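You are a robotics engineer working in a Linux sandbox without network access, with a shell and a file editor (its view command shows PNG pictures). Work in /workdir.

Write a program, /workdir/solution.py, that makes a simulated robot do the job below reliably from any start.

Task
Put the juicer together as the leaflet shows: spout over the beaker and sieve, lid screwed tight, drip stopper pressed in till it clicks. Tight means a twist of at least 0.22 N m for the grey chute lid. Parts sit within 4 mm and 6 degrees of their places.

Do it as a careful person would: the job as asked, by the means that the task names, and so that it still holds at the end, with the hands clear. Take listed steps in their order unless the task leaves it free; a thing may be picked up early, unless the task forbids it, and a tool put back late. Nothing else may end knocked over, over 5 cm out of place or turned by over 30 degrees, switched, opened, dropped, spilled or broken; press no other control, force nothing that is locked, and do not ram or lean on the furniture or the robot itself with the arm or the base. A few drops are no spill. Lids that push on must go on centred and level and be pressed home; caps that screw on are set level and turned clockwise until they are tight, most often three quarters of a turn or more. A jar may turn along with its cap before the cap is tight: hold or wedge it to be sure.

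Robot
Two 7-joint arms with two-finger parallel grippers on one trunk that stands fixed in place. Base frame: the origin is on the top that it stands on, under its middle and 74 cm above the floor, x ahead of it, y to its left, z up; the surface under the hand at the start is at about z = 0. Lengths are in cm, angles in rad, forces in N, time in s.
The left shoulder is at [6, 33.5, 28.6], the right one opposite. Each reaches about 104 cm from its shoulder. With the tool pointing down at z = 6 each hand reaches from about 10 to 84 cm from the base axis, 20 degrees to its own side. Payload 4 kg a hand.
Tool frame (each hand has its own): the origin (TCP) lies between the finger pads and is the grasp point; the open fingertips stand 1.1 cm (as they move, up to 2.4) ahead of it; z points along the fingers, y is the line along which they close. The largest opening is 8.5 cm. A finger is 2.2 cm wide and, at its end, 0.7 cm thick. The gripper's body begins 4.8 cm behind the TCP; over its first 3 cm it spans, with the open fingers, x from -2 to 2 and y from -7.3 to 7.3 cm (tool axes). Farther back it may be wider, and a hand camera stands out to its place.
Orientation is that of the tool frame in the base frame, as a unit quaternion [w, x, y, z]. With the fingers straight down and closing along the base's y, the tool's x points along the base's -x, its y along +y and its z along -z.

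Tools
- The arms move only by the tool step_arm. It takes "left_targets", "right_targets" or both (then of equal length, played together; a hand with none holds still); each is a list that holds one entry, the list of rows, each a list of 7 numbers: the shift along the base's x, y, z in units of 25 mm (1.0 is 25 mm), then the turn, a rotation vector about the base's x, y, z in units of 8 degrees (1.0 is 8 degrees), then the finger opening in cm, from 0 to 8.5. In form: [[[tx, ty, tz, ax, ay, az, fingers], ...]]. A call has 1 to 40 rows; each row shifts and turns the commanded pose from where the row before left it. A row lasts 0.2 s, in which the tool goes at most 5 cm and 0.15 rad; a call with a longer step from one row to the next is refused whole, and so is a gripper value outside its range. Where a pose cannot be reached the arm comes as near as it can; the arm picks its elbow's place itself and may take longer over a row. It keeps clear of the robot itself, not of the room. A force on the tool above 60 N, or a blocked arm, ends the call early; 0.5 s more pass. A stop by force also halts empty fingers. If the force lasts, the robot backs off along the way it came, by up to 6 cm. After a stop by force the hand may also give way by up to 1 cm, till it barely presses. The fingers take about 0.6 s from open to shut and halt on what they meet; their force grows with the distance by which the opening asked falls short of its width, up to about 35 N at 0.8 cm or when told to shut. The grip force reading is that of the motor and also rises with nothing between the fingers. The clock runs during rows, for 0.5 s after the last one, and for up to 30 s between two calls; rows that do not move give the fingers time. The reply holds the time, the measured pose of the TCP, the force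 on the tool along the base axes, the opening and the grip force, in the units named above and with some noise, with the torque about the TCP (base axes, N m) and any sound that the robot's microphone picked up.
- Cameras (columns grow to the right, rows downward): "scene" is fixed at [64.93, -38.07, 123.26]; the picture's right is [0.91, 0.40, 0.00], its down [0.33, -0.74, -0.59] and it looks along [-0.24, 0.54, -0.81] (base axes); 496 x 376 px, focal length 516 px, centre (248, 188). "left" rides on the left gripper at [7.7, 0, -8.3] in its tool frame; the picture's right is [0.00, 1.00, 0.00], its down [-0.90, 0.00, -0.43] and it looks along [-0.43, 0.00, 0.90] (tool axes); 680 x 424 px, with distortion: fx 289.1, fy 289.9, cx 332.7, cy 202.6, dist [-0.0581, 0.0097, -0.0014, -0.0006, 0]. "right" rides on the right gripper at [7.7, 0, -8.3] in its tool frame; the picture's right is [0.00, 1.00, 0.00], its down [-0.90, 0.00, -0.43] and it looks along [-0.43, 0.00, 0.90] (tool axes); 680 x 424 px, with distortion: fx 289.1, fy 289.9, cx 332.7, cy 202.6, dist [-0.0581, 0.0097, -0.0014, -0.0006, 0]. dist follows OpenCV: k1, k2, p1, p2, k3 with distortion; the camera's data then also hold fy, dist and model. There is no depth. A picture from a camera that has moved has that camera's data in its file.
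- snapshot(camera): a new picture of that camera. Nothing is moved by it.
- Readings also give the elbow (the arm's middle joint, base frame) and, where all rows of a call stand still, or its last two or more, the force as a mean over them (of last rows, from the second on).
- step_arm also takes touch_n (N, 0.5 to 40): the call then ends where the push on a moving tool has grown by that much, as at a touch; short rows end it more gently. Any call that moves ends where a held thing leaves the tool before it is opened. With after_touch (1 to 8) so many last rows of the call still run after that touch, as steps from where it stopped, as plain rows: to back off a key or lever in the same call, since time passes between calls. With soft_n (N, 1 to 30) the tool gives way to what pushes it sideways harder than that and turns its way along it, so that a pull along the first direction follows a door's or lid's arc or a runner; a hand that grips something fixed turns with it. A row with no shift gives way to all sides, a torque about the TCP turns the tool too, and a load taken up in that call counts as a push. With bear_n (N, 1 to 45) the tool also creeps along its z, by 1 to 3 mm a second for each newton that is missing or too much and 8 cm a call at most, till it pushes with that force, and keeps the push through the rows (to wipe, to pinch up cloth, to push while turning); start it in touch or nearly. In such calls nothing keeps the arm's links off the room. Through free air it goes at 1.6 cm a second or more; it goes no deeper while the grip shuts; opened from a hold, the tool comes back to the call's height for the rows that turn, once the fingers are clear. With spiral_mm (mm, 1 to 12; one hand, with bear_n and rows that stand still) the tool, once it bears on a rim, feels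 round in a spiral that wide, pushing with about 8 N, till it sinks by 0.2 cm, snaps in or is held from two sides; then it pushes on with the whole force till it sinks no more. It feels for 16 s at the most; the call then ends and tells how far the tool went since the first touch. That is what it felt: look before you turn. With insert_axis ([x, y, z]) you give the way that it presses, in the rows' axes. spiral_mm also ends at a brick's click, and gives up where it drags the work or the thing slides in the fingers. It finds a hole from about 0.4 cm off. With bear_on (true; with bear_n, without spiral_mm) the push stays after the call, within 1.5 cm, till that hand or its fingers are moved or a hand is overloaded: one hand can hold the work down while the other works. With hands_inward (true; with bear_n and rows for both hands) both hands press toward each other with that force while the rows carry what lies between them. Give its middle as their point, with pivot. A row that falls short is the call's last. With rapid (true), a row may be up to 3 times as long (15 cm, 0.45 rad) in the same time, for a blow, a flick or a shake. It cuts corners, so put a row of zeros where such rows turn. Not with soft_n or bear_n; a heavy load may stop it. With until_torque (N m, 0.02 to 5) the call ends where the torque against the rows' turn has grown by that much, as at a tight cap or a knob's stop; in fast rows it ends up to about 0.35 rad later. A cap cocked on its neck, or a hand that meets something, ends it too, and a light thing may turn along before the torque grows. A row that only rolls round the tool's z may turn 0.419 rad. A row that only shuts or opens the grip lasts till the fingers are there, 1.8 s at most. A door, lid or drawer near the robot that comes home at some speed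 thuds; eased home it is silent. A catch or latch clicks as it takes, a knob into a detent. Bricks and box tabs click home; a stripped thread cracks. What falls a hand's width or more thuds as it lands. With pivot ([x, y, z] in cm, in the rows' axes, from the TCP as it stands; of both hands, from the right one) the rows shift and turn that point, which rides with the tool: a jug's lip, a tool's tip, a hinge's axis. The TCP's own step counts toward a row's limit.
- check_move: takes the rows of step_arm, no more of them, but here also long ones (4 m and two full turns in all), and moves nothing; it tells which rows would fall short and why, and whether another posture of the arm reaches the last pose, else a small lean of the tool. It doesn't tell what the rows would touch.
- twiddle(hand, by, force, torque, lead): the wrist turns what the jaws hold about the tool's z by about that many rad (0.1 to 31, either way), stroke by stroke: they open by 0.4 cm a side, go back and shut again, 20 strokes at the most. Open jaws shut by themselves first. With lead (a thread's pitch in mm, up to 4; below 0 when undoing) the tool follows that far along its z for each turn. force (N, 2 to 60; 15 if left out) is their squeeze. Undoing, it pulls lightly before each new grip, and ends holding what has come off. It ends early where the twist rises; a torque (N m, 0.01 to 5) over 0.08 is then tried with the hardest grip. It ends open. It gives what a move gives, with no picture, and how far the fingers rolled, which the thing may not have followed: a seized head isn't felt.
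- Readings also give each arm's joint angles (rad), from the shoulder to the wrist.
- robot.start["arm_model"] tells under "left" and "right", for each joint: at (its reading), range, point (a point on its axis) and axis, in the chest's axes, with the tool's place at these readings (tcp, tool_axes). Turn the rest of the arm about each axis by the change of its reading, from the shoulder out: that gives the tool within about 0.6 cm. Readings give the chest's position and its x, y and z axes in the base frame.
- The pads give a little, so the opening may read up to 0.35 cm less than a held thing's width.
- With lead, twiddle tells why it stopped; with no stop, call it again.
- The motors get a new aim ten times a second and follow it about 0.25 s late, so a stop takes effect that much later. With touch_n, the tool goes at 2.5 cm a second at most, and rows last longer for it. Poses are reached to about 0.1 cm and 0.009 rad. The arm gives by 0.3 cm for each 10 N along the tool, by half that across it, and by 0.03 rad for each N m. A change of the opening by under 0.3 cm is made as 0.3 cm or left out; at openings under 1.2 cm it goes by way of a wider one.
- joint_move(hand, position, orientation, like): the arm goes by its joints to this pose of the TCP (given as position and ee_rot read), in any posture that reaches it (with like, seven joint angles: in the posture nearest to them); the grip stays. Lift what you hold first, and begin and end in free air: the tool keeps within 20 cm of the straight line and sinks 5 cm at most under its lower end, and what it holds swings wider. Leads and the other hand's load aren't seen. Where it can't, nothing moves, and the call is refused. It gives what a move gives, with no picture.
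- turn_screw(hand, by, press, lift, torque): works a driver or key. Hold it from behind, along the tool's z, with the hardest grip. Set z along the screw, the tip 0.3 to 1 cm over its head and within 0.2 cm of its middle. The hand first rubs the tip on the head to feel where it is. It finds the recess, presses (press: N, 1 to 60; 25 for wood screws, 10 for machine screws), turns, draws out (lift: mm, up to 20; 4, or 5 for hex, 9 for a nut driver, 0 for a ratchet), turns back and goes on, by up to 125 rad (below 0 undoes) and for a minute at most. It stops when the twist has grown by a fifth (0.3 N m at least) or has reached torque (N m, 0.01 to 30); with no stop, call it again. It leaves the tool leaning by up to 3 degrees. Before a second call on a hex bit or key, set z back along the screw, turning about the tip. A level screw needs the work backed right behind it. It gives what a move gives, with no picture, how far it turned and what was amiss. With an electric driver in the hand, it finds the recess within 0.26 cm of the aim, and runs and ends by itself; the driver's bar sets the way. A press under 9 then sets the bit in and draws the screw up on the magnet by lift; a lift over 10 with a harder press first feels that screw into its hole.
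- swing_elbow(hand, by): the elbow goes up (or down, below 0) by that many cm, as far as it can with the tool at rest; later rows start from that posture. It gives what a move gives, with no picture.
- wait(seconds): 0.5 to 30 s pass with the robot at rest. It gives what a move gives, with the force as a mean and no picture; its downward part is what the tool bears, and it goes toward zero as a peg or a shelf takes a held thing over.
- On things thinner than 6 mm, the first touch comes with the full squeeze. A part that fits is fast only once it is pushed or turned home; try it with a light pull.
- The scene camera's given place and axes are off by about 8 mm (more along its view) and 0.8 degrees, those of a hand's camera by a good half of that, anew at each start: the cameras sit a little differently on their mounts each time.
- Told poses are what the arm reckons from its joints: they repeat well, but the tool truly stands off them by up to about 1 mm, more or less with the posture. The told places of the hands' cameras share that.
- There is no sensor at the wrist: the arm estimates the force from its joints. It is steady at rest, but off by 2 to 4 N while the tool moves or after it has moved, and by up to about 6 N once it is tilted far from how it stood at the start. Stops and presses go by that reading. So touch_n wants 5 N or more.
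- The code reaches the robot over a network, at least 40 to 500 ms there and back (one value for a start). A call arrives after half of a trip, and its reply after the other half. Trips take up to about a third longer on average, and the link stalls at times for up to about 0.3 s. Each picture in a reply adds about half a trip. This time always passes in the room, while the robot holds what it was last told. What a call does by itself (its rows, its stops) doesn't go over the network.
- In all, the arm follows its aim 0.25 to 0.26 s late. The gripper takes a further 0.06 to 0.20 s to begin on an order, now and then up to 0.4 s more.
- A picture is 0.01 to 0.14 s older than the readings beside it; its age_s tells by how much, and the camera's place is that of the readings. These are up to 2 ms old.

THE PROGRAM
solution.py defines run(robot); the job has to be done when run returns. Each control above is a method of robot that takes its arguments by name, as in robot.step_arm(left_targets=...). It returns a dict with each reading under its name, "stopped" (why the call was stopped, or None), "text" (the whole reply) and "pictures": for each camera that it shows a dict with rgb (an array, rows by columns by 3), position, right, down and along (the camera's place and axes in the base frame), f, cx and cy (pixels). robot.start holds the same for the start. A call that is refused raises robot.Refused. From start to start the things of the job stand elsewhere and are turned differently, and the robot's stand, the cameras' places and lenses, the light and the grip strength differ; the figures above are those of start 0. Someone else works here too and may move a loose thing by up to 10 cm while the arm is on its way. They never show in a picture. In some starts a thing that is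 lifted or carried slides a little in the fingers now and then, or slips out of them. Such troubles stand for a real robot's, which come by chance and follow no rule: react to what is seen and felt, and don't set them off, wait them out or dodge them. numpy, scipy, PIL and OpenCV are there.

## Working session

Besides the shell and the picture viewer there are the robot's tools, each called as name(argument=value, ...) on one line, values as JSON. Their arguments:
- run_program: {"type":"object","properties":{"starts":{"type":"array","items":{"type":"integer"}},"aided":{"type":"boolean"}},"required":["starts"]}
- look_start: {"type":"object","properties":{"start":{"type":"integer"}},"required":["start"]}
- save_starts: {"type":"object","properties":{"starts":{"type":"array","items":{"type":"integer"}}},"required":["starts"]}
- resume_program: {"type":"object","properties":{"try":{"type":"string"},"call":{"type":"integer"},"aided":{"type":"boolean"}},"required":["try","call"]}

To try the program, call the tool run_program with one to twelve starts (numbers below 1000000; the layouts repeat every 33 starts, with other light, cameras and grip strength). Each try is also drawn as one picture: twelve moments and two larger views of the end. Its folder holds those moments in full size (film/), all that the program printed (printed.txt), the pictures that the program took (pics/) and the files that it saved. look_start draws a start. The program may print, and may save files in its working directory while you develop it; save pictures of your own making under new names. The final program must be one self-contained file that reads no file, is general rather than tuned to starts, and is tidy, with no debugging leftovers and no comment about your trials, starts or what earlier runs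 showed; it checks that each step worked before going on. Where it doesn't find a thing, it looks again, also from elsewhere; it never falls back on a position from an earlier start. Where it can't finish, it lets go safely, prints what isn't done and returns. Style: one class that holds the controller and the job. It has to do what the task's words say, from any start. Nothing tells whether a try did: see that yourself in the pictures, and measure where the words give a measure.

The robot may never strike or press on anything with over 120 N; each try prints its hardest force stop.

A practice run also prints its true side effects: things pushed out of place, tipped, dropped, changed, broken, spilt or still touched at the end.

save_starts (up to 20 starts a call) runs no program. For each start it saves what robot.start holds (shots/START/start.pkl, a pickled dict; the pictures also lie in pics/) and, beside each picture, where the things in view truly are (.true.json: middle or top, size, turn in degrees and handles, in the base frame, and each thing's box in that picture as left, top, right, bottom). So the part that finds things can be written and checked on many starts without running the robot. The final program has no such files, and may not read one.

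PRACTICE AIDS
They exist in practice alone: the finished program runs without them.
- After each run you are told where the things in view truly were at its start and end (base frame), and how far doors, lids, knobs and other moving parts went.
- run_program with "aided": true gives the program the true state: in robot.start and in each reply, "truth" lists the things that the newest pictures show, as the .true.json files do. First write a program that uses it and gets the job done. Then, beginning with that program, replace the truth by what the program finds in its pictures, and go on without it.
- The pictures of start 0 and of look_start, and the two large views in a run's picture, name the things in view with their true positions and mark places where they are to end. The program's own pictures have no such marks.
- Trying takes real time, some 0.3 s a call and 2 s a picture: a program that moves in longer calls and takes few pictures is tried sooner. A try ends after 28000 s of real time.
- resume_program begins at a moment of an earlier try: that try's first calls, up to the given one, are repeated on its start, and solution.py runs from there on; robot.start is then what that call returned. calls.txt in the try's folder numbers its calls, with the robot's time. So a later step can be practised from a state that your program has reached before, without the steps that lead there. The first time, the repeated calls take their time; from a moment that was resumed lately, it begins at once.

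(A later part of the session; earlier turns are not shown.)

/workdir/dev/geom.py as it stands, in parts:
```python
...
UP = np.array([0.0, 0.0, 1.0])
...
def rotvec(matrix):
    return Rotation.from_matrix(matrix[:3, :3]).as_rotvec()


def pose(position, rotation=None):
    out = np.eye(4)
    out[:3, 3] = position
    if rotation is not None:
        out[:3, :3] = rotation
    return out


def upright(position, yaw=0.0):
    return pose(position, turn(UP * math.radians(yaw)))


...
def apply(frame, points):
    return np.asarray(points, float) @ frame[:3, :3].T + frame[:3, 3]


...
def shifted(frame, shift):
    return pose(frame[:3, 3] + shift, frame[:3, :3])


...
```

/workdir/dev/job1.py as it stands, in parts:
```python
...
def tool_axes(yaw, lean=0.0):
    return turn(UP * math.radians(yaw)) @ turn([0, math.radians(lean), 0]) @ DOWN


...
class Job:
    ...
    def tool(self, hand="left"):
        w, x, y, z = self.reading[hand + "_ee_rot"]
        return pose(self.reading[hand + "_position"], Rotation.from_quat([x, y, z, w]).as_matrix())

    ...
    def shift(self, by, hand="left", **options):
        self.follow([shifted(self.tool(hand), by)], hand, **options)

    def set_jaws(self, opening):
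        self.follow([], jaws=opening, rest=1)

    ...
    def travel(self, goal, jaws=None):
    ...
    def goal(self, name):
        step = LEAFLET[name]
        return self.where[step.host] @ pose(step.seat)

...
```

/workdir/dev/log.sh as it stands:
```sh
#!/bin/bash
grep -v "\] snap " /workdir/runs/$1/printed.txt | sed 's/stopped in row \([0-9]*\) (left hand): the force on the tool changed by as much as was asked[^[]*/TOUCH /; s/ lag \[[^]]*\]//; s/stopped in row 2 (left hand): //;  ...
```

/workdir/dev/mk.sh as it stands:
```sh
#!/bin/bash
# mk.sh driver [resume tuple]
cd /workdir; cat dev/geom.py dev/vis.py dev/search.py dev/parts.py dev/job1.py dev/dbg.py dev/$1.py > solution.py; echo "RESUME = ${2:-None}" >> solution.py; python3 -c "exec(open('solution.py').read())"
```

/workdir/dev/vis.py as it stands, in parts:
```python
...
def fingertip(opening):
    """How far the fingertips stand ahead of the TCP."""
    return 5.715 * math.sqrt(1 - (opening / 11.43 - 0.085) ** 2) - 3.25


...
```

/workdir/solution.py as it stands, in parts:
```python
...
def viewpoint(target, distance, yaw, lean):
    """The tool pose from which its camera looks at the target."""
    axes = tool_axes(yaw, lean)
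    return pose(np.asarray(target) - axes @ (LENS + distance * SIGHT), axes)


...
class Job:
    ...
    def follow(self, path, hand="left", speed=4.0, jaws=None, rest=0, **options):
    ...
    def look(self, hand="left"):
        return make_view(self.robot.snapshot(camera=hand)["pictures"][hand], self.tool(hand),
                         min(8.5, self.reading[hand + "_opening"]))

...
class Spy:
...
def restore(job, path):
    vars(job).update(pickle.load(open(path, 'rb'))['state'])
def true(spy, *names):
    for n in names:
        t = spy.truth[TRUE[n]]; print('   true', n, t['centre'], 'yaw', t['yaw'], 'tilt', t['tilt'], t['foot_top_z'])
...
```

```bash
cd /workdir && for s in 101 102 103 104 105 106 107 108; do echo "== $s"; f=runs/016_start$s/printed.txt; grep -E "SETBACK|FOUND|TOPPLED|left the tool" $f | cut -c1-220; grep -E "MOVED|SLID" $f | sed -E 's/grip ([a-z]+) .*\] ([0-9.]+) \| (.*) true/\1 \2 | \3 true/' | cut -c1-170; grep -E "^   true (seal|wiper|basket|auger|stopper)" $f | awk '{printf "%s %s %s; ", $2, $(NF-2), $(NF-1)}'; echo; done
```

```text
== 101
SETBACK bowl is no longer where it was
   FOUND {'name': 'grey juicing bowl', 'centre': [23.7, 9.2, 3.9], 'size': [19.8, 10.8, 6.0], 'yaw': 90.0, 'tilt': 0, 'foot_top_z': [0.9, 6.9]}
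  [130] 199s l {'touch_n': 7} [23.86, 35.11, 17.94] yaw -164.9 tilt 3.2 F [-1.0, -0.2, -0.3] Mz -0.04 g 3.4 0.1 j4 2.39 j7 -0.01 lag [0. 0. 0.] stopped in row 6 (left hand): the held thing left the tool; the commanded po
SETBACK seal slipped out of the fingers
   FOUND {'name': 'red seal', 'centre': [23.9, 35.0, 13.6], 'size': [3.6, 3.6, 1.3], 'yaw': 90.0, 'tilt': 15, 'foot_top_z': [12.3, 14.8]}
TOPPLED seal
   gate 0.68 | [-0.04  0.01  0.39] p0.1 0.74 | [0.05 0.08 0.15] p8.7 0.78 true [0.09 0.   0.29] tilt 0 err [ 0.07 -0.04  0.27] MOVED
   gate 0.73 | [-0.    0.02  0.37] p0.2 0.70 | [-0.1   0.02  0.34] p8.5 0.76 true [ 0.1  -0.01  0.33] tilt 0 err [ 0.05 -0.06  0.32] MOVED
   basket 0.56 | [-0.18 -0.02 -0.13] p0.9 0.60 | [ 0.05  0.03 -0.16] p2.9 0.72 SLID true [ 0.14 -0.09 -0.15] tilt 4 err [ 0.08 -0.09  0.16] MOVED
   basket 0.69 | [-0.   -0.01  0.06] p-0.1 0.70 | [-0.03 -0.02  0.08] p-0.2 0.71 true [ 0.17 -0.06 -0.19] tilt 0 err [ 0.01 -0.06  0.08] MOVED
   basket 0.69 | [ 0.04 -0.02 -0.04] p-0.1 0.67 | [-0.01 -0.02 -0.05] p-0.2 0.70 true [ 0.17 -0.09 -0.18] tilt 0 err [ 0.03 -0.06  0.16] MOVED
stopper 0 [13.4,; seal 15 [12.3,; wiper 0 [12.1,; basket 0 [12.1,; auger 3 [13.5,; 
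== 102
SETBACK seal is no longer where it was
   FOUND {'name': 'red seal', 'centre': [34.3, 38.4, 1.6], 'size': [3.6, 3.6, 1.3], 'yaw': 94.0, 'tilt': 0, 'foot_top_z': [0.9, 2.2]}
stopper 0 [13.4,; seal 0 [12.1,; wiper 0 [12.1,; basket 0 [12.1,; auger 0 [13.4,; 
== 103
SETBACK stopper does not go home
SETBACK lid is no longer where it was
   FOUND {'name': 'grey chute lid', 'centre': [22.7, 55.4, 4.9], 'size': [11.7, 11.7, 8.0], 'yaw': 89.0, 'tilt': 0, 'foot_top_z': [0.9, 8.9]}
   cup 0.62 | [-0.02  0.02 -0.46] p-0.4 0.84 SLID | [-0.02  0.02 -0.46] p-0.5 0.84 true [-0.07  0.09 -0.51] tilt 1 err [0.08 0.12 0.07] MOVED
   cup 0.84 | [-0.06  0.01 -0.  ] p-0.0 0.84 | [-0.06  0.01 -0.  ] p-0.0 0.84 true [-0.09  0.11 -0.46] tilt 0 err [0.06 0.11 0.12] MOVED
   cup 0.86 | [-0.02 -0.02  0.01] p0.1 0.86 | [-0.01 -0.02  0.01] p0.1 0.86 true [-0.12  0.12 -0.44] tilt 0 err [0.06 0.19 0.12] MOVED
   pusher 0.65 | [0.01 0.   0.31] p0.3 0.75 SLID | [-0.01  0.    0.33] p0.6 0.76 true [ 0.07 -0.03  0.23] tilt 1 err [ 0.05 -0.06 -0.07] MOVED
   pusher 0.73 | [-0.03  0.03  0.06] p0.1 0.74 | [-0.03  0.03  0.06] p0.2 0.74 true [0.02 0.06 0.39] tilt 0 err [0.04 0.05 0.06] MOVED
   pusher 0.83 | [0.   0.03 0.02] p-0.0 0.84 | [ 0.05  0.03 -0.02] p-0.9 0.84 true [ 0.02 -0.02  0.33] tilt 0 err [ 0.09 -0.03  0.01] MOVED
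stopper 0 [13.4,; seal 0 [12.1,; wiper 0 [12.1,; basket 0 [12.1,; auger 0 [13.4,; 
== 104
SETBACK bowl is no longer where it was
   FOUND {'name': 'grey juicing bowl', 'centre': [18.5, 10.0, 3.9], 'size': [19.8, 10.8, 6.0], 'yaw': 89.0, 'tilt': 0, 'foot_top_z': [0.9, 6.9]}
   basket 0.60 | [ 0.04  0.   -0.2 ] p-0.4 0.69 | [-0.05 -0.01 -0.2 ] p-0.7 0.66 true [-0.02 -0.05 -0.23] tilt 1 err [-0.01 -0.    0.04] MOVED
   hopper 0.60 | [ 0.03  0.01 -0.09] p-0.4 0.72 SLID | [-0.06 -0.01 -0.05] p-0.7 0.74 true [ 0.06 -0.05 -0.25] tilt 2 err [0.02 0.   0.09] MOVED
stopper 0 [13.4,; seal 0 [12.1,; wiper 0 [12.1,; basket 0 [12.1,; auger 0 [13.4,; 
== 105
   seal 0.50 | [ 0.19 -0.06 -0.28] p-1.0 0.65 SLID | [ 0.09 -0.06 -0.08] p-5.5 0.72 true [ 0.02 -0.04 -0.  ] tilt 8 err [0.13 0.08 0.21]
stopper 0 [13.4,; seal 2 [12.1,; wiper 0 [12.1,; basket 0 [12.1,; auger 1 [13.4,; 
== 106
stopper 0 [13.4,; seal 0 [12.1,; wiper 0 [12.1,; basket 0 [12.1,; auger 0 [13.4,; 
== 107
SETBACK sieve is no longer where it was
   FOUND {'name': 'white sieve', 'centre': [35.9, 27.4, 2.4], 'size': [5.9, 5.9, 2.9], 'yaw': 88.0, 'tilt': 0, 'foot_top_z': [0.9, 3.8]}
   auger 0.67 | [-0.49 -0.01  0.15] p-0.5 0.72 | [-0.11  0.02  0.04] p-6.2 0.81 SLID true [-0.06  0.01 -0.07] tilt 0 err [-0.13 -0.13  0.06]
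stopper 0 [13.4,; seal 0 [12.1,; wiper 0 [12.1,; basket 0 [12.1,; auger 0 [13.4,; 
== 108
stopper 0 [13.4,; seal 0 [12.1,; wiper 0 [12.1,; basket 0 [12.1,; auger 0 [13.4,; 
```

```bash
cd /workdir && dev/log.sh 016_start101 250 | awk '/^stopper plan/,/^wiper plan/' | grep -v "   fit\|   off"; echo ======; dev/log.sh 016_start103 230 | awk '/^stopper plan/,/^seal plan/' | grep -v "   fit\|   off\|  grip"
```

```text
stopper plan 0.05 2.04 lean 0 yaws -135 135
  [101] 159s l  [41.0, 39.45, 15.79] yaw -135.0 tilt 0.3 F [-0.7, -0.6, 0.2] Mz -0.08 g 3.29 0.1 j4 2.01 j7 -0.87  
  [103] 160s l  [41.05, 39.52, 7.07] yaw -135.0 tilt 0.3 F [-0.6, -0.9, 1.0] Mz -0.02 g 3.29 0.1 j4 2.12 j7 -0.99  
  [105] 162s l {'touch_n': 8} [41.06, 39.46, 4.83] yaw -135.0 tilt 0.3 F [-0.8, -0.4, 0.9] Mz 0.02 g 3.29 0.0 j4 2.14 j7 -1.04  
  [106] 164s l  [41.03, 39.49, 4.87] yaw -134.9 tilt 0.0 F [-0.2, 0.0, 0.8] Mz 0.01 g 1.56 43.8 j4 2.13 j7 -1.04  
   grip stopper [-0.05  0.08  0.02] [ 0.  -0.2  0. ] 0.75 true [0. 0. 0.] tilt 0 err [ 0.05 -0.1   0.04]
  [108] 166s l  [41.08, 39.49, 7.9] yaw -134.9 tilt 0.0 F [-0.7, -0.9, -0.9] Mz -0.05 g 1.56 43.8 j4 2.11 j7 -0.99  
  [109] 169s l  [23.67, 26.39, 18.82] yaw 135.1 tilt 0.4 F [0.6, -1.4, 0.2] Mz -0.05 g 1.61 43.9 j4 2.39 j7 0.70  
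   grip stopper [ 0.03 -0.05 -0.  ] [ 0. -0.  0.] 0.82 | [ 0.04 -0.05 -0.02] p-0.0 0.74 | [ 0.07 -0.04 -0.04] p-0.7 0.74 true [-0.06  0.07 -0.05] tilt 0 err [ 0.04 -0.02 -0.01]
  [111] 172s l {'touch_n': 7} [23.62, 26.29, 17.18] yaw 135.2 tilt 0.5 F [-0.6, -2.9, 1.0] Mz 0.16 g 1.63 44.0 j4 2.42 j7 0.63 TOUCH 
   short 0.13
   grip stopper [ 0.   -0.06 -0.02] [0.  0.1 0. ] 0.77 | [ 0.05 -0.05 -0.08] p0.0 0.77 | [-0.04 -0.06 -0.  ] p4.7 0.78 true [-0.02  0.02  0.01] tilt 1 err [-0.03 -0.01  0.06]
  [113] 174s l  [23.59, 26.46, 17.17] yaw 135.2 tilt 0.5 F [-0.1, -1.0, -0.8] Mz 0.07 g 2.39 0.0 j4 2.43 j7 0.63  
  [114] 175s l  [23.55, 26.42, 21.18] yaw 135.1 tilt 0.3 F [-0.3, -1.7, -1.2] Mz -0.02 g 2.39 0.0 j4 2.33 j7 0.76  
  [115] 177s l  [23.58, 26.42, 20.29] yaw 135.1 tilt 0.6 F [0.0, -1.1, 0.0] Mz -0.01 g 0.0 32.9 j4 2.35 j7 0.75  
  [116] 179s l {'touch_n': 6} [23.62, 26.38, 18.03] yaw 135.1 tilt 0.6 F [-0.6, -1.5, 1.4] Mz 0.16 g 0.0 33.8 j4 2.41 j7 0.67  
  [117] 181s l {'bear_n': 25} [23.72, 26.17, 17.47] yaw 135.2 tilt 0.4 F [-5.5, -3.9, 23.0] Mz 0.18 g 0.0 34.1 j4 2.41 j7 0.61  ['heard: snap']
   pressed -0.8
  [118] 183s l  [23.59, 26.39, 23.86] yaw 135.2 tilt 0.6 F [-1.9, -1.9, 0.3] Mz 0.01 g 0.0 33.2 j4 2.27 j7 0.80  
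   RESULT stopper [-0.11  0.1  -0.09] 0.4 135.0 0.77
   true stopper [23.5, 26.5, 14.6] yaw -5.0 tilt 0 [13.4, 15.8]
seal plan 0.0 11.74 lean -4 yaws -165 -165
  [120] 187s l  [41.08, 33.51, 14.79] yaw -164.9 tilt 4.3 F [-0.1, 0.1, -0.6] Mz -0.04 g 5.24 0.0 j4 1.97 j7 -0.54  
  [122] 188s l  [41.17, 33.49, 5.55] yaw -165.1 tilt 4.2 F [-0.8, -1.1, 0.8] Mz 0.04 g 5.24 0.0 j4 2.07 j7 -0.68  
  [124] 190s l {'touch_n': 8} [41.1, 33.57, 3.86] yaw -164.9 tilt 3.6 F [-0.4, -1.0, 0.0] Mz -0.05 g 5.24 0.0 j4 2.10 j7 -0.71  
  [125] 192s l  [41.18, 33.51, 3.91] yaw -165.1 tilt 3.5 F [-0.5, -0.7, 0.5] Mz -0.07 g 3.2 2.6 j4 2.09 j7 -0.71  
   grip seal [-0.04  0.02  0.06] [ 0.   0.1 -0. ] 0.63 true [0. 0. 0.] tilt 0 err [ 0.01 -0.06 -0.04]
  [127] 193s l  [41.1, 33.55, 6.83] yaw -165.1 tilt 3.5 F [-2.3, -1.4, -2.6] Mz -0.05 g 3.2 2.6 j4 2.08 j7 -0.67  
  [128] 197s l  [23.78, 35.1, 19.48] yaw -165.1 tilt 4.2 F [-0.4, -1.3, 0.5] Mz -0.14 g 3.2 2.9 j4 2.35 j7 0.00  
   grip seal [-0.06  0.03  0.02] [ 0.  -0.3 -0. ] 0.69 | [-0.14  0.    0.15] p-0.6 0.72 | [-0.23  0.    0.31] p-2.3 0.78 true [ 0.03 -0.    0.07] tilt 1 err [-0.08 -0.12  0.01]
  [130] 199s l {'touch_n': 7} [23.86, 35.11, 17.94] yaw -164.9 tilt 3.2 F [-1.0, -0.2, -0.3] Mz -0.04 g 3.4 0.1 j4 2.39 j7 -0.01 stopped in row 6 (left hand): the held thing left the tool 
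SETBACK seal slipped out of the fingers
  [131] 200s l  [23.85, 35.1, 17.94] yaw -165.1 tilt 3.2 F [-1.0, -0.1, -0.2] Mz -0.04 g 5.2 0.0 j4 2.39 j7 -0.01  
  [132] 201s l  [23.85, 35.1, 25.96] yaw -165.1 tilt 3.0 F [-0.4, -1.1, -1.7] Mz -0.06 g 5.2 0.0 j4 2.20 j7 0.12  
  [133] 203s l  [24.44, 34.99, 25.37] yaw -179.9 tilt 15.7 F [0.2, -0.7, 1.4] Mz 0.11 g 5.2 0.0 j4 2.39 j7 0.59  
   FOUND {'name': 'red seal', 'centre': [23.9, 35.0, 13.6], 'size': [3.6, 3.6, 1.3], 'yaw': 90.0, 'tilt': 15, 'foot_top_z': [12.3, 14.8]}
TOPPLED seal
  [135] 205s l  [25.14, 34.32, 27.14] yaw 149.8 tilt 5.0 F [-1.0, -0.4, 0.5] Mz -0.01 g 5.2 0.1 j4 2.21 j7 0.86  
   true seal [23.9, 35.0, 13.6] yaw 90.0 tilt 15 [12.3, 14.8]
wiper plan 0.0 5.67 lean 0 yaws -120 -180
======
stopper plan 0.05 2.05 lean 0 yaws -135 135
  [95] 168s l  [40.98, 39.55, 15.83] yaw -135.1 tilt 0.3 F [1.1, -1.1, 1.1] Mz -0.07 g 3.29 0.0 j4 2.02 j7 -0.63  
  [97] 170s l  [41.0, 39.41, 7.04] yaw -135.1 tilt 0.2 F [0.8, 0.6, -0.2] Mz 0.08 g 3.29 0.1 j4 2.13 j7 -0.66  
  [99] 173s l {'touch_n': 8} [41.23, 39.54, 4.83] yaw -135.1 tilt 0.1 F [0.7, 0.3, -0.4] Mz 0.17 g 3.29 0.0 j4 2.14 j7 -0.66  
  [100] 174s l  [41.23, 39.54, 4.86] yaw -135.1 tilt 0.0 F [1.2, -1.2, -0.8] Mz 0.18 g 1.57 41.6 j4 2.14 j7 -0.66  
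  [102] 176s l  [41.18, 39.55, 7.84] yaw -135.1 tilt 0.0 F [0.1, 0.2, -1.9] Mz 0.11 g 1.57 41.9 j4 2.12 j7 -0.65  
  [103] 180s l  [23.65, 26.35, 18.82] yaw 135.1 tilt 0.5 F [1.9, 0.7, -0.1] Mz 0.03 g 1.61 42.0 j4 2.40 j7 0.54  
  [105] 183s l {'touch_n': 7} [23.67, 26.2, 17.27] yaw 133.9 tilt 0.6 F [1.5, -1.6, 3.2] Mz -0.05 g 1.65 41.9 j4 2.43 j7 0.52 TOUCH 
   short 0.24
  [107] 186s l  [23.65, 26.34, 17.25] yaw 133.9 tilt 0.0 F [-0.9, 0.9, 0.6] Mz -0.12 g 2.45 0.1 j4 2.43 j7 0.51  
  [108] 187s l  [23.64, 26.3, 21.22] yaw 133.9 tilt 0.4 F [-1.9, 2.0, -0.5] Mz -0.09 g 2.45 0.1 j4 2.34 j7 0.57  
  [109] 189s l  [23.53, 26.46, 20.27] yaw 134.0 tilt 0.1 F [-0.1, 0.1, -1.0] Mz -0.07 g 0.0 31.2 j4 2.36 j7 0.56  
  [110] 191s l {'touch_n': 6} [23.55, 26.49, 17.99] yaw 134.0 tilt 0.1 F [0.7, -1.6, 2.8] Mz -0.04 g 0.0 32.4 j4 2.42 j7 0.54  
  [111] 193s l {'bear_n': 25} [23.61, 26.43, 17.52] yaw 133.9 tilt 0.0 F [-1.7, -0.5, 26.3] Mz 0.02 g 0.0 31.0 j4 2.42 j7 0.52  
   pressed -0.75
  [112] 195s l {'bear_n': 35} [23.71, 26.35, 17.46] yaw 133.9 tilt 0.1 F [-2.6, -0.8, 35.3] Mz 0.0 g 0.0 31.8 j4 2.42 j7 0.52  
   pressed -0.81
  [113] 198s l {'bear_n': 45} [23.74, 26.31, 17.42] yaw 133.8 tilt 0.1 F [-4.1, 0.5, 44.4] Mz 0.0 g 0.0 31.9 j4 2.42 j7 0.51  
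   pressed -0.85
SETBACK stopper does not go home
  [114] 200s l  [23.7, 26.33, 17.74] yaw 133.9 tilt 0.0 F [-0.4, 2.7, -0.3] Mz -0.03 g 3.29 0.0 j4 2.42 j7 0.52  
  [115] 201s l  [23.51, 26.47, 23.9] yaw 134.0 tilt 0.2 F [0.0, 0.2, -0.8] Mz -0.14 g 3.29 0.0 j4 2.27 j7 0.60  
stopper plan 0.66 2.05 lean 0 yaws 119 135
  [116] 203s l  [23.57, 26.28, 28.26] yaw 118.7 tilt 0.1 F [2.2, -0.9, -1.3] Mz -0.04 g 3.29 0.1 j4 2.15 j7 0.85  
  [118] 205s l  [23.58, 26.32, 19.5] yaw 119.3 tilt 0.3 F [-0.1, 0.2, -1.4] Mz -0.08 g 3.29 0.1 j4 2.38 j7 0.79  
  [120] 208s l {'touch_n': 8} [23.61, 26.4, 17.16] yaw 119.2 tilt 0.9 F [0.2, 0.2, 1.2] Mz 0.07 g 3.29 0.1 j4 2.44 j7 0.77  
  [121] 209s l  [23.62, 26.4, 17.18] yaw 119.2 tilt 0.9 F [0.0, 0.1, 1.1] Mz 0.06 g 1.68 41.9 j4 2.44 j7 0.77  
  [123] 211s l  [23.63, 26.38, 20.28] yaw 119.3 tilt 0.9 F [0.2, 2.1, -1.4] Mz -0.18 g 1.68 41.8 j4 2.37 j7 0.80  
  [124] 213s l  [23.56, 26.45, 18.71] yaw 134.5 tilt 0.4 F [1.4, 1.6, 0.3] Mz -0.18 g 1.68 42.0 j4 2.40 j7 0.52  
  [126] 216s l {'touch_n': 7} [23.62, 26.21, 16.7] yaw 135.4 tilt 1.2 F [1.5, -2.9, 3.8] Mz -0.06 g 1.68 41.6 j4 2.45 j7 0.46  
   short -0.29
  [128] 218s l  [23.6, 26.2, 16.73] yaw 135.4 tilt 1.2 F [0.8, 1.6, 0.0] Mz -0.1 g 2.52 0.1 j4 2.45 j7 0.46  
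  [129] 220s l  [23.56, 26.37, 20.52] yaw 135.4 tilt 0.9 F [1.0, 1.1, 0.1] Mz -0.11 g 2.52 0.0 j4 2.36 j7 0.51  
  [130] 222s l  [23.51, 26.45, 20.3] yaw 135.4 tilt 1.2 F [0.2, -0.2, 0.3] Mz -0.12 g 0.0 32.2 j4 2.37 j7 0.53  
  [131] 224s l {'touch_n': 6} [23.48, 26.49, 17.97] yaw 135.4 tilt 1.2 F [0.0, 0.9, 1.2] Mz -0.08 g 0.0 32.1 j4 2.43 j7 0.50  
  [132] 226s l {'bear_n': 25} [23.63, 26.44, 17.56] yaw 135.4 tilt 1.2 F [-3.9, 0.8, 23.4] Mz -0.04 g 0.0 32.3 j4 2.44 j7 0.49  
   pressed -0.71
  [133] 228s l {'bear_n': 35} [23.58, 26.35, 17.43] yaw 135.3 tilt 1.4 F [-5.5, 0.0, 34.3] Mz -0.04 g 0.0 32.0 j4 2.44 j7 0.48  ['heard: snap']
   pressed -0.84
  [134] 230s l  [23.54, 26.44, 23.3] yaw 135.4 tilt 1.3 F [-1.0, 0.8, -1.2] Mz -0.05 g 0.0 31.6 j4 2.30 j7 0.55  
   RESULT stopper [ 0.05  0.04 -0.  ] 0.7 135.4 0.83
   true stopper [23.6, 26.5, 14.6] yaw 28.0 tilt 0 [13.4, 15.8]
seal plan 0.0 11.75 lean -4 yaws -165 -165
```

```bash
cd /workdir && sed -n 108,114p runs/016_start103/calls.txt; cat > dev/e7.py <<'E'
def run(robot):
    spy = Spy(robot); job = Job(spy); spy.job = job
    restore(job, '/workdir/runs/016_start103/v106.pkl'); job.held = None; job.jaws['left'] = 0
    job.follow([viewpoint((23.5, 27, 13), 24, 60, 50)], 'right')
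    job.look('right'); true(spy, 'bowl', 'stopper', 'sieve')
    for f in (8, 15, 25, 35, 45):
        job.follow([], rest=6, bear_n=f, bear_on=True)
        job.look('right'); true(spy, 'bowl', 'stopper', 'sieve')
E
dev/mk.sh e7; python3 - <<'E'
exec(open('/workdir/solution.py').read())
print(viewpoint((23.5, 27, 13), 24, 60, 50)); print(viewpoint((23.5, 27, 13), 24, 60, -50))
E
```

```text
108 187.2 s step_arm
109 189.0 s step_arm
110 191.4 s step_arm
111 193.4 s step_arm
112 195.4 s step_arm
113 197.5 s step_arm
114 200.0 s step_arm
[[-0.321 -0.866 -0.383 27.78 ]
 [-0.557  0.5   -0.663 34.413]
 [ 0.766  0.    -0.643 23.602]
 [ 0.     0.     0.     1.   ]]
[[-0.321 -0.866  0.383 17.536]
 [-0.557  0.5    0.663 16.67 ]
 [-0.766  0.    -0.643 19.588]
 [ 0.     0.     0.     1.   ]]
```

```bash
cd /workdir && sed -i 's/viewpoint((23.5, 27, 13), 24, 60, 50)/viewpoint((23.5, 28, 13), 27, 20, -50)/' dev/e7.py && sed -i "s/job.follow(\[viewpoint((23.5, 28, 13), 27, 20, -50)\], 'right')/job.follow([viewpoint((23.5, 28, 13), 28, 125, -50)], 'right')/" dev/e7.py && dev/mk.sh e7 && python3 - <<'E'
exec(open('/workdir/solution.py').read())
print(viewpoint((23.5, 28, 13), 28, 125, -50))
E
```

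```text
[[ 0.369 -0.819 -0.439 32.563]
 [-0.527 -0.574  0.628 15.057]
 [-0.766  0.    -0.643 20.592]
 [ 0.     0.     0.     1.   ]]
```

resume_program(try="016_start103", call=110, aided=true)

```text
start 103: the program ran to its end; ended at 211 s after 12 calls; force stops 0; side effects: juicer stopper is still touched; picture: runs/017_start103/film.png
truly, at the start (base frame, cm): orange beaker middle [41.0, 17.5, 5.1], turned 90.0 degrees; black pulp cup middle [41.7, 51.7, 5.1], turned 90.0 degrees; white sieve middle [41.0, 26.5, 2.4], turned 90.0 degrees; grey juicing bowl middle [20.0, 6.6, 3.9], turned 90.0 degrees; red seal middle [41.0, 33.5, 1.6], turned 90.0 degrees; green wiper ring middle [33.0, 70.5, 3.9], turned 90.0 degrees; strainer basket middle [32.5, 0.5, 4.4], turned 90.0 degrees; brown auger middle [32.5, 10.5, 3.8], turned 90.0 degrees; cream hopper middle [33.9, 58.3, 3.0], turned 90.0 degrees; black pusher middle [21.5, 69.5, 5.3], turned 90.0 degrees; yellow pulp gate middle [41.0, 45.3, 2.7], turned 90.0 degrees; grey chute lid middle [20.7, 57.8, 4.9], turned 90.0 degrees; orange drip stopper middle [41.0, 39.5, 2.4], turned 90.0 degrees; juicer base middle [23.5, 35.0, 8.2], turned 90.0 degrees; juicer board middle [29.5, 35.0, 1.1], turned 90.0 degrees
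truly, at the end (base frame, cm): orange beaker middle [23.6, 25.0, 5.7], turned 46.0 degrees; black pulp cup middle [23.5, 45.0, 5.7], turned 105.0 degrees; white sieve middle [23.7, 25.1, 9.6], turned -15.0 degrees; grey juicing bowl middle [23.5, 34.8, 14.3], turned 91.0 degrees; red seal middle [41.0, 33.5, 1.6], turned 90.0 degrees; green wiper ring middle [33.0, 70.5, 3.9], turned 90.0 degrees; strainer basket middle [32.5, 0.5, 4.4], turned 90.0 degrees; brown auger middle [32.5, 10.5, 3.8], turned 90.0 degrees; cream hopper middle [33.9, 58.3, 3.0], turned 90.0 degrees; black pusher middle [21.5, 69.5, 5.3], turned 90.0 degrees; yellow pulp gate middle [23.4, 42.7, 16.0], turned 91.0 degrees; grey chute lid middle [20.7, 57.8, 4.9], turned 90.0 degrees; orange drip stopper middle [23.7, 26.2, 13.8], turned 18.0 degrees; juicer base middle [23.5, 35.0, 8.2], turned 90.0 degrees; juicer board middle [29.5, 35.0, 1.1], turned 90.0 degrees; juicer leaflet middle [-3.2, 60.8, 13.3], turned 94.0 degrees
  [1] 198s r  [32.86, 8.31, 23.0] yaw 101.6 tilt 44.6 F [-2.9, 0.8, -1.4] Mz 0.1 g 8.5 0.0 j4 1.90 j7 3.05 lag [0. 0. 0.]  ['right hand out of reach, approached as far as the arm can: row 14 (row 14: joint 1, 7 at its end (1 is at the shoulder); short by 1.8 cm and 0.105 rad)']
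  [2] snap right
   true bowl [23.5, 35.0, 14.1] yaw 90.0 tilt 4 [10.4, 17.8]
   true stopper [23.5, 26.3, 14.4] yaw 18.0 tilt 0 [13.2, 15.6]
   true sieve [23.6, 25.1, 9.6] yaw -15.0 tilt 0 [8.1, 11.0]
  [3] 200s l {'bear_n': 8, 'bear_on': True} [23.58, 26.42, 17.67] yaw 134.0 tilt 0.1 F [0.5, -1.0, 7.1] Mz 0.03 g 0.0 31.8 j4 2.42 j7 0.53 lag [0. 0. 0.]  
  [4] snap right
   true bowl [23.5, 34.9, 14.3] yaw 90.0 tilt 7 [10.1, 18.5]
   true stopper [23.5, 26.2, 14.0] yaw 18.0 tilt 0 [12.8, 15.3]
   true sieve [23.6, 25.1, 9.6] yaw -15.0 tilt 0 [8.1, 11.0]
  [5] 203s l {'bear_n': 15, 'bear_on': True} [23.63, 26.41, 17.59] yaw 133.9 tilt 0.3 F [-0.8, -0.4, 13.2] Mz 0.02 g 0.0 32.1 j4 2.42 j7 0.53 lag [0. 0. 0.]  
  [6] snap right
   true bowl [23.5, 34.9, 14.3] yaw 90.0 tilt 8 [10.0, 18.6]
   true stopper [23.5, 26.2, 14.0] yaw 18.0 tilt 0 [12.8, 15.2]
   true sieve [23.6, 25.1, 9.6] yaw -15.0 tilt 0 [8.1, 11.0]
  [7] 206s l {'bear_n': 25, 'bear_on': True} [23.64, 26.38, 17.48] yaw 133.9 tilt 0.1 F [-2.9, -0.6, 24.1] Mz 0.02 g 0.0 31.9 j4 2.42 j7 0.52 lag [0. 0. 0.]  
  [8] snap right
   true bowl [23.5, 34.8, 14.3] yaw 90.0 tilt 8 [9.9, 18.7]
   true stopper [23.6, 26.2, 13.9] yaw 18.0 tilt 1 [12.7, 15.1]
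   true sieve [23.6, 25.1, 9.6] yaw -15.0 tilt 0 [8.1, 11.0]
  [9] 208s l {'bear_n': 35, 'bear_on': True} [23.75, 26.3, 17.46] yaw 133.9 tilt 0.2 F [-4.4, -1.6, 32.9] Mz 0.01 g 0.0 31.8 j4 2.42 j7 0.52 lag [0. 0. 0.]  
  [10] snap right
   true bowl [23.5, 34.8, 14.3] yaw 90.0 tilt 8 [9.9, 18.7]
   true stopper [23.6, 26.2, 13.8] yaw 18.0 tilt 3 [12.6, 15.1]
   true sieve [23.6, 25.1, 9.6] yaw -15.0 tilt 0 [8.1, 11.0]
  [11] 210s l {'bear_n': 45, 'bear_on': True} [23.78, 26.27, 17.42] yaw 133.8 tilt 0.2 F [-6.2, -0.8, 44.6] Mz 0.02 g 0.0 32.1 j4 2.42 j7 0.52 lag [0. 0. 0.]  
  [12] snap right
   true bowl [23.5, 34.8, 14.3] yaw 91.0 tilt 9 [9.9, 18.8]
   true stopper [23.7, 26.2, 13.8] yaw 18.0 tilt 4 [12.5, 15.1]
   true sieve [23.7, 25.1, 9.6] yaw -15.0 tilt 0 [8.1, 11.0]
```

```bash
cd /workdir && cat > dev/e7.py <<'E'
def run(robot):
    spy = Spy(robot); job = Job(spy); spy.job = job
    restore(job, '/workdir/runs/016_start103/v106.pkl'); job.held = None; job.jaws['left'] = 2.4
    m = robot.start.get('arm_model')
    if m: print([j['range'] for j in m['right']['joints']] if 'joints' in m['right'] else m['right'])
    job.shift(UP * 6)
    bowl = job.where['bowl']
    hold = bowl @ upright((0, 0, 0), -20) @ pose((0, 5.14, 4.6 + 1.1), tool_axes(180)) @ pose((0, 0, 1.1 - fingertip(0.5)))
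    job.travel(shifted(hold, UP * 3), jaws=1.6)
    job.follow([hold], speed=0.5, touch_n=8)
    job.set_jaws(0)
    job.follow([], rest=4, bear_n=18, bear_on=True)
    job.look('right'); true(spy, 'bowl', 'stopper')
    top = apply(job.goal('stopper'), (0, 0, 2.4))
    for yaw in (0, 45, 90, 135, -45, -90):
        home = pose(top, tool_axes(yaw)) @ pose((0, 0, -fingertip(0)))
        rows = []; last = job.tool('right')
        for f in (pose((28, 8, 30), home[:3, :3]), shifted(home, UP * 5), home):
            rows.append([*map(float, np.r_[(f - last)[:3, 3] / 2.5, np.degrees(rotvec(f[:3, :3] @ last[:3, :3].T)) / 8]), 0.0]); last = f
        print(yaw); spy.check_move(right_targets=[rows])
    home = pose(top, tool_axes(90)) @ pose((0, 0, -fingertip(0)))
    job.follow([pose((28, 8, 30), home[:3, :3]), shifted(home, UP * 3)], 'right', jaws=0)
    job.follow([shifted(home, -UP * 0.3)], 'right', speed=0.3, touch_n=6)
    job.look('right'); true(spy, 'bowl', 'stopper')
    for f in (15, 25, 35, 45):
        job.follow([], 'right', rest=6, bear_n=f)
        job.look('right'); true(spy, 'bowl', 'stopper')
        print(job.reading['left_ft_force'], job.reading['left_position'], (job.tool('right') - home)[:3, 3])
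        if job.clicked: break
    job.follow([shifted(home, UP * 4), pose((28, 8, 30), home[:3, :3])], 'right')
    job.set_jaws(1.6); job.shift(UP * 7)
    job.look(); true(spy, 'bowl', 'stopper')
E
dev/mk.sh e7
```

```text
(no output)
```

resume_program(try="016_start103", call=107, aided=true)

```text
start 103: the program ran to its end; ended at 220 s after 25 calls; force stops 0; side effects: none; picture: runs/018_start103/film.png
truly, at the start (base frame, cm): orange beaker middle [41.0, 17.5, 5.1], turned 90.0 degrees; black pulp cup middle [41.7, 51.7, 5.1], turned 90.0 degrees; white sieve middle [41.0, 26.5, 2.4], turned 90.0 degrees; grey juicing bowl middle [20.0, 6.6, 3.9], turned 90.0 degrees; red seal middle [41.0, 33.5, 1.6], turned 90.0 degrees; green wiper ring middle [33.0, 70.5, 3.9], turned 90.0 degrees; strainer basket middle [32.5, 0.5, 4.4], turned 90.0 degrees; brown auger middle [32.5, 10.5, 3.8], turned 90.0 degrees; cream hopper middle [33.9, 58.3, 3.0], turned 90.0 degrees; black pusher middle [21.5, 69.5, 5.3], turned 90.0 degrees; yellow pulp gate middle [41.0, 45.3, 2.7], turned 90.0 degrees; grey chute lid middle [20.7, 57.8, 4.9], turned 90.0 degrees; orange drip stopper middle [41.0, 39.5, 2.4], turned 90.0 degrees; juicer base middle [23.5, 35.0, 8.2], turned 90.0 degrees; juicer board middle [29.5, 35.0, 1.1], turned 90.0 degrees
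truly, at the end (base frame, cm): orange beaker middle [23.6, 25.0, 5.7], turned 46.0 degrees; black pulp cup middle [23.5, 45.0, 5.7], turned 105.0 degrees; white sieve middle [23.7, 25.1, 9.6], turned -15.0 degrees; grey juicing bowl middle [23.6, 35.1, 13.9], turned 90.0 degrees; red seal middle [41.0, 33.5, 1.6], turned 90.0 degrees; green wiper ring middle [33.0, 70.5, 3.9], turned 90.0 degrees; strainer basket middle [32.5, 0.5, 4.4], turned 90.0 degrees; brown auger middle [32.5, 10.5, 3.8], turned 90.0 degrees; cream hopper middle [33.9, 58.3, 3.0], turned 90.0 degrees; black pusher middle [21.5, 69.5, 5.3], turned 90.0 degrees; yellow pulp gate middle [23.6, 43.2, 14.3], turned 90.0 degrees; grey chute lid middle [20.7, 57.8, 4.9], turned 90.0 degrees; orange drip stopper middle [23.7, 26.4, 14.6], turned 17.0 degrees; juicer base middle [23.6, 35.0, 8.2], turned 90.0 degrees; juicer board middle [29.5, 35.0, 1.1], turned 90.0 degrees; juicer leaflet middle [-3.2, 60.8, 13.3], turned 94.0 degrees
] check_move every row is in reach
135
  [10] check_move right hand would fall short: row 1, 2, 3 (row 1: joint 6, 7 at its end (1 is at the shoulder); short by 5.4 cm and 0.384 rad; another posture of the arm reaches the last pose)
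-45
  [11] check_move every row is in reach
-90
  [12] check_move every row is in reach
  [13] 203s r  [23.51, 26.36, 21.34] yaw 89.8 tilt 0.2 F [-1.0, -0.4, -0.5] Mz 0.08 g 0.0 33.7 j4 0.88 j7 3.01 lag [ 0.02 -0.01 -0.01]  
  [14] 206s r {'touch_n': 6} [23.49, 26.33, 18.42] yaw 89.8 tilt 0.2 F [-1.1, 0.1, 2.2] Mz 0.22 g 0.0 32.0 j4 0.94 j7 2.98 lag [0. 0. 0.] stopped in row 12 (right hand): the force on the tool changed by as much as was asked; the commanded pose now lies on the row's line, as far along as  
  [15] snap right
   true bowl [23.6, 35.1, 13.9] yaw 91.0 tilt 0 [10.9, 16.9]
   true stopper [23.7, 26.4, 14.8] yaw 18.0 tilt 0 [13.6, 16.0]
  [16] 209s r {'bear_n': 15} [23.5, 26.35, 18.35] yaw 90.2 tilt 0.4 F [-1.4, -4.1, 15.2] Mz 0.17 g 0.0 31.7 j4 0.95 j7 2.98 lag [0. 0. 0.]  
  [17] snap right
   true bowl [23.6, 35.1, 13.9] yaw 91.0 tilt 0 [10.9, 16.9]
   true stopper [23.7, 26.4, 14.7] yaw 18.0 tilt 0 [13.5, 15.9]
[-3.9, 0.0, 18.9] [25.41, 39.82, 17.95] [-0.058 -0.083  0.083]
  [18] 211s r {'bear_n': 25} [23.48, 26.36, 18.34] yaw 90.2 tilt 0.6 F [-1.7, -6.6, 25.3] Mz 0.18 g 0.0 32.1 j4 0.96 j7 2.98 lag [0. 0. 0.]  
  [19] snap right
   true bowl [23.6, 35.1, 13.9] yaw 91.0 tilt 0 [10.9, 16.9]
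   true stopper [23.7, 26.4, 14.7] yaw 18.0 tilt 1 [13.5, 15.9]
[-3.9, 0.2, 18.7] [25.42, 39.83, 17.94] [-0.078 -0.073  0.073]
  [20] 214s r {'bear_n': 35} [23.46, 26.32, 18.21] yaw 90.2 tilt 0.6 F [-2.9, -10.3, 35.0] Mz 0.17 g 0.0 32.3 j4 0.96 j7 2.98 lag [0. 0. 0.]  ['heard: snap']
  [21] snap right
   true bowl [23.6, 35.1, 13.9] yaw 91.0 tilt 0 [10.9, 16.9]
   true stopper [23.7, 26.4, 14.6] yaw 18.0 tilt 1 [13.4, 15.8]
[-3.5, 0.6, 18.4] [25.44, 39.84, 17.94] [-0.098 -0.113 -0.057]
  [22] 217s r  [28.03, 8.03, 27.78] yaw 89.9 tilt 0.3 F [-1.1, 0.7, 0.2] Mz 0.08 g 0.0 33.7 j4 1.42 j7 2.99 lag [ 0.03  0.05 -0.02]  
  [23] 218s l  [25.43, 39.73, 17.28] yaw 160.2 tilt 0.1 F [0.1, -0.5, 0.2] Mz -0.01 g 1.61 0.0 j4 2.40 j7 0.69 lag [-0.01 -0.11 -0.66]  
  [24] 220s l  [25.37, 39.77, 24.33] yaw 160.2 tilt 0.1 F [1.5, -0.8, -1.3] Mz 0.02 g 1.61 0.1 j4 2.23 j7 0.69 lag [-0.07 -0.07 -0.61]  
  [25] snap left
   true bowl [23.6, 35.1, 13.9] yaw 90.0 tilt 0 [10.9, 16.9]
   true stopper [23.7, 26.4, 14.6] yaw 17.0 tilt 0 [13.4, 15.8]
```

```bash
cd /workdir && dev/log.sh 018_start103 240 | head -24
```

```text
{'at': [0.8594, 0.40003, 0.02286, 1.27531, -0.011, 1.46625, 2.30628], 'range': [[-3.05433, 3.05433], [-2.19911, 2.19911], [-3.05433, 3.05433], [0.03491, 2.53073], [-3.05433, 3.05433], [-2.04204, 2.04204], [-3.05433, 3.05433]], 'point': [[6.
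  [1] 187s l  [23.6, 26.41, 23.21] yaw 134.0 tilt 0.4 F [0.1, 0.0, -0.4] Mz -0.06 g 2.45 0.1 j4 2.29 j7 0.59  
  [2] 190s l  [25.35, 39.83, 21.04] yaw 159.9 tilt 0.3 F [-0.5, 0.0, -1.3] Mz -0.07 g 1.65 0.1 j4 2.31 j7 0.69  
  [3] 192s l {'touch_n': 8} [25.4, 39.81, 17.99] yaw 160.2 tilt 0.4 F [0.1, 0.2, 0.3] Mz -0.03 g 1.65 0.0 j4 2.38 j7 0.70  
  [4] 193s l  [25.36, 39.8, 17.97] yaw 159.9 tilt 0.5 F [-0.3, -0.2, -0.2] Mz -0.14 g 0.53 40.2 j4 2.39 j7 0.70  
  [5] 195s l {'bear_n': 18, 'bear_on': True} [25.39, 39.88, 17.94] yaw 160.0 tilt 0.4 F [-4.9, 1.6, 17.0] Mz -0.19 g 0.53 40.5 j4 2.39 j7 0.71  
   true bowl [23.6, 35.1, 14.0] yaw 91.0 tilt 1 [10.8, 17.1]
   true stopper [23.7, 26.4, 14.9] yaw 18.0 tilt 1 [13.7, 16.1]
0
  [7] check_move every row is in reach
45
  [8] check_move every row is in reach
90
  [9] check_move every row is in reach
135
  [10] check_move right hand would fall short: row 1, 2, 3 (row 1: joint 6, 7 at its end (1 is at the shoulder); short by 5.4 cm and 0.384 rad; another posture of the arm reaches the last pose)
-45
  [11] check_move every row is in reach
-90
  [12] check_move every row is in reach
  [13] 203s r  [23.51, 26.36, 21.34] yaw 89.8 tilt 0.2 F [-1.0, -0.4, -0.5] Mz 0.08 g 0.0 33.7 j4 0.88 j7 3.01  
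  [14] 206s r {'touch_n': 6} [23.49, 26.33, 18.42] yaw 89.8 tilt 0.2 F [-1.1, 0.1, 2.2] Mz 0.22 g 0.0 32.0 j4 0.94 j7 2.98 stopped in row 12 (right hand): the force on the tool changed by as much as was asked; the commanded pose now lies on
   true bowl [23.6, 35.1, 13.9] yaw 91.0 tilt 0 [10.9, 16.9]
   true stopper [23.7, 26.4, 14.8] yaw 18.0 tilt 0 [13.6, 16.0]
```

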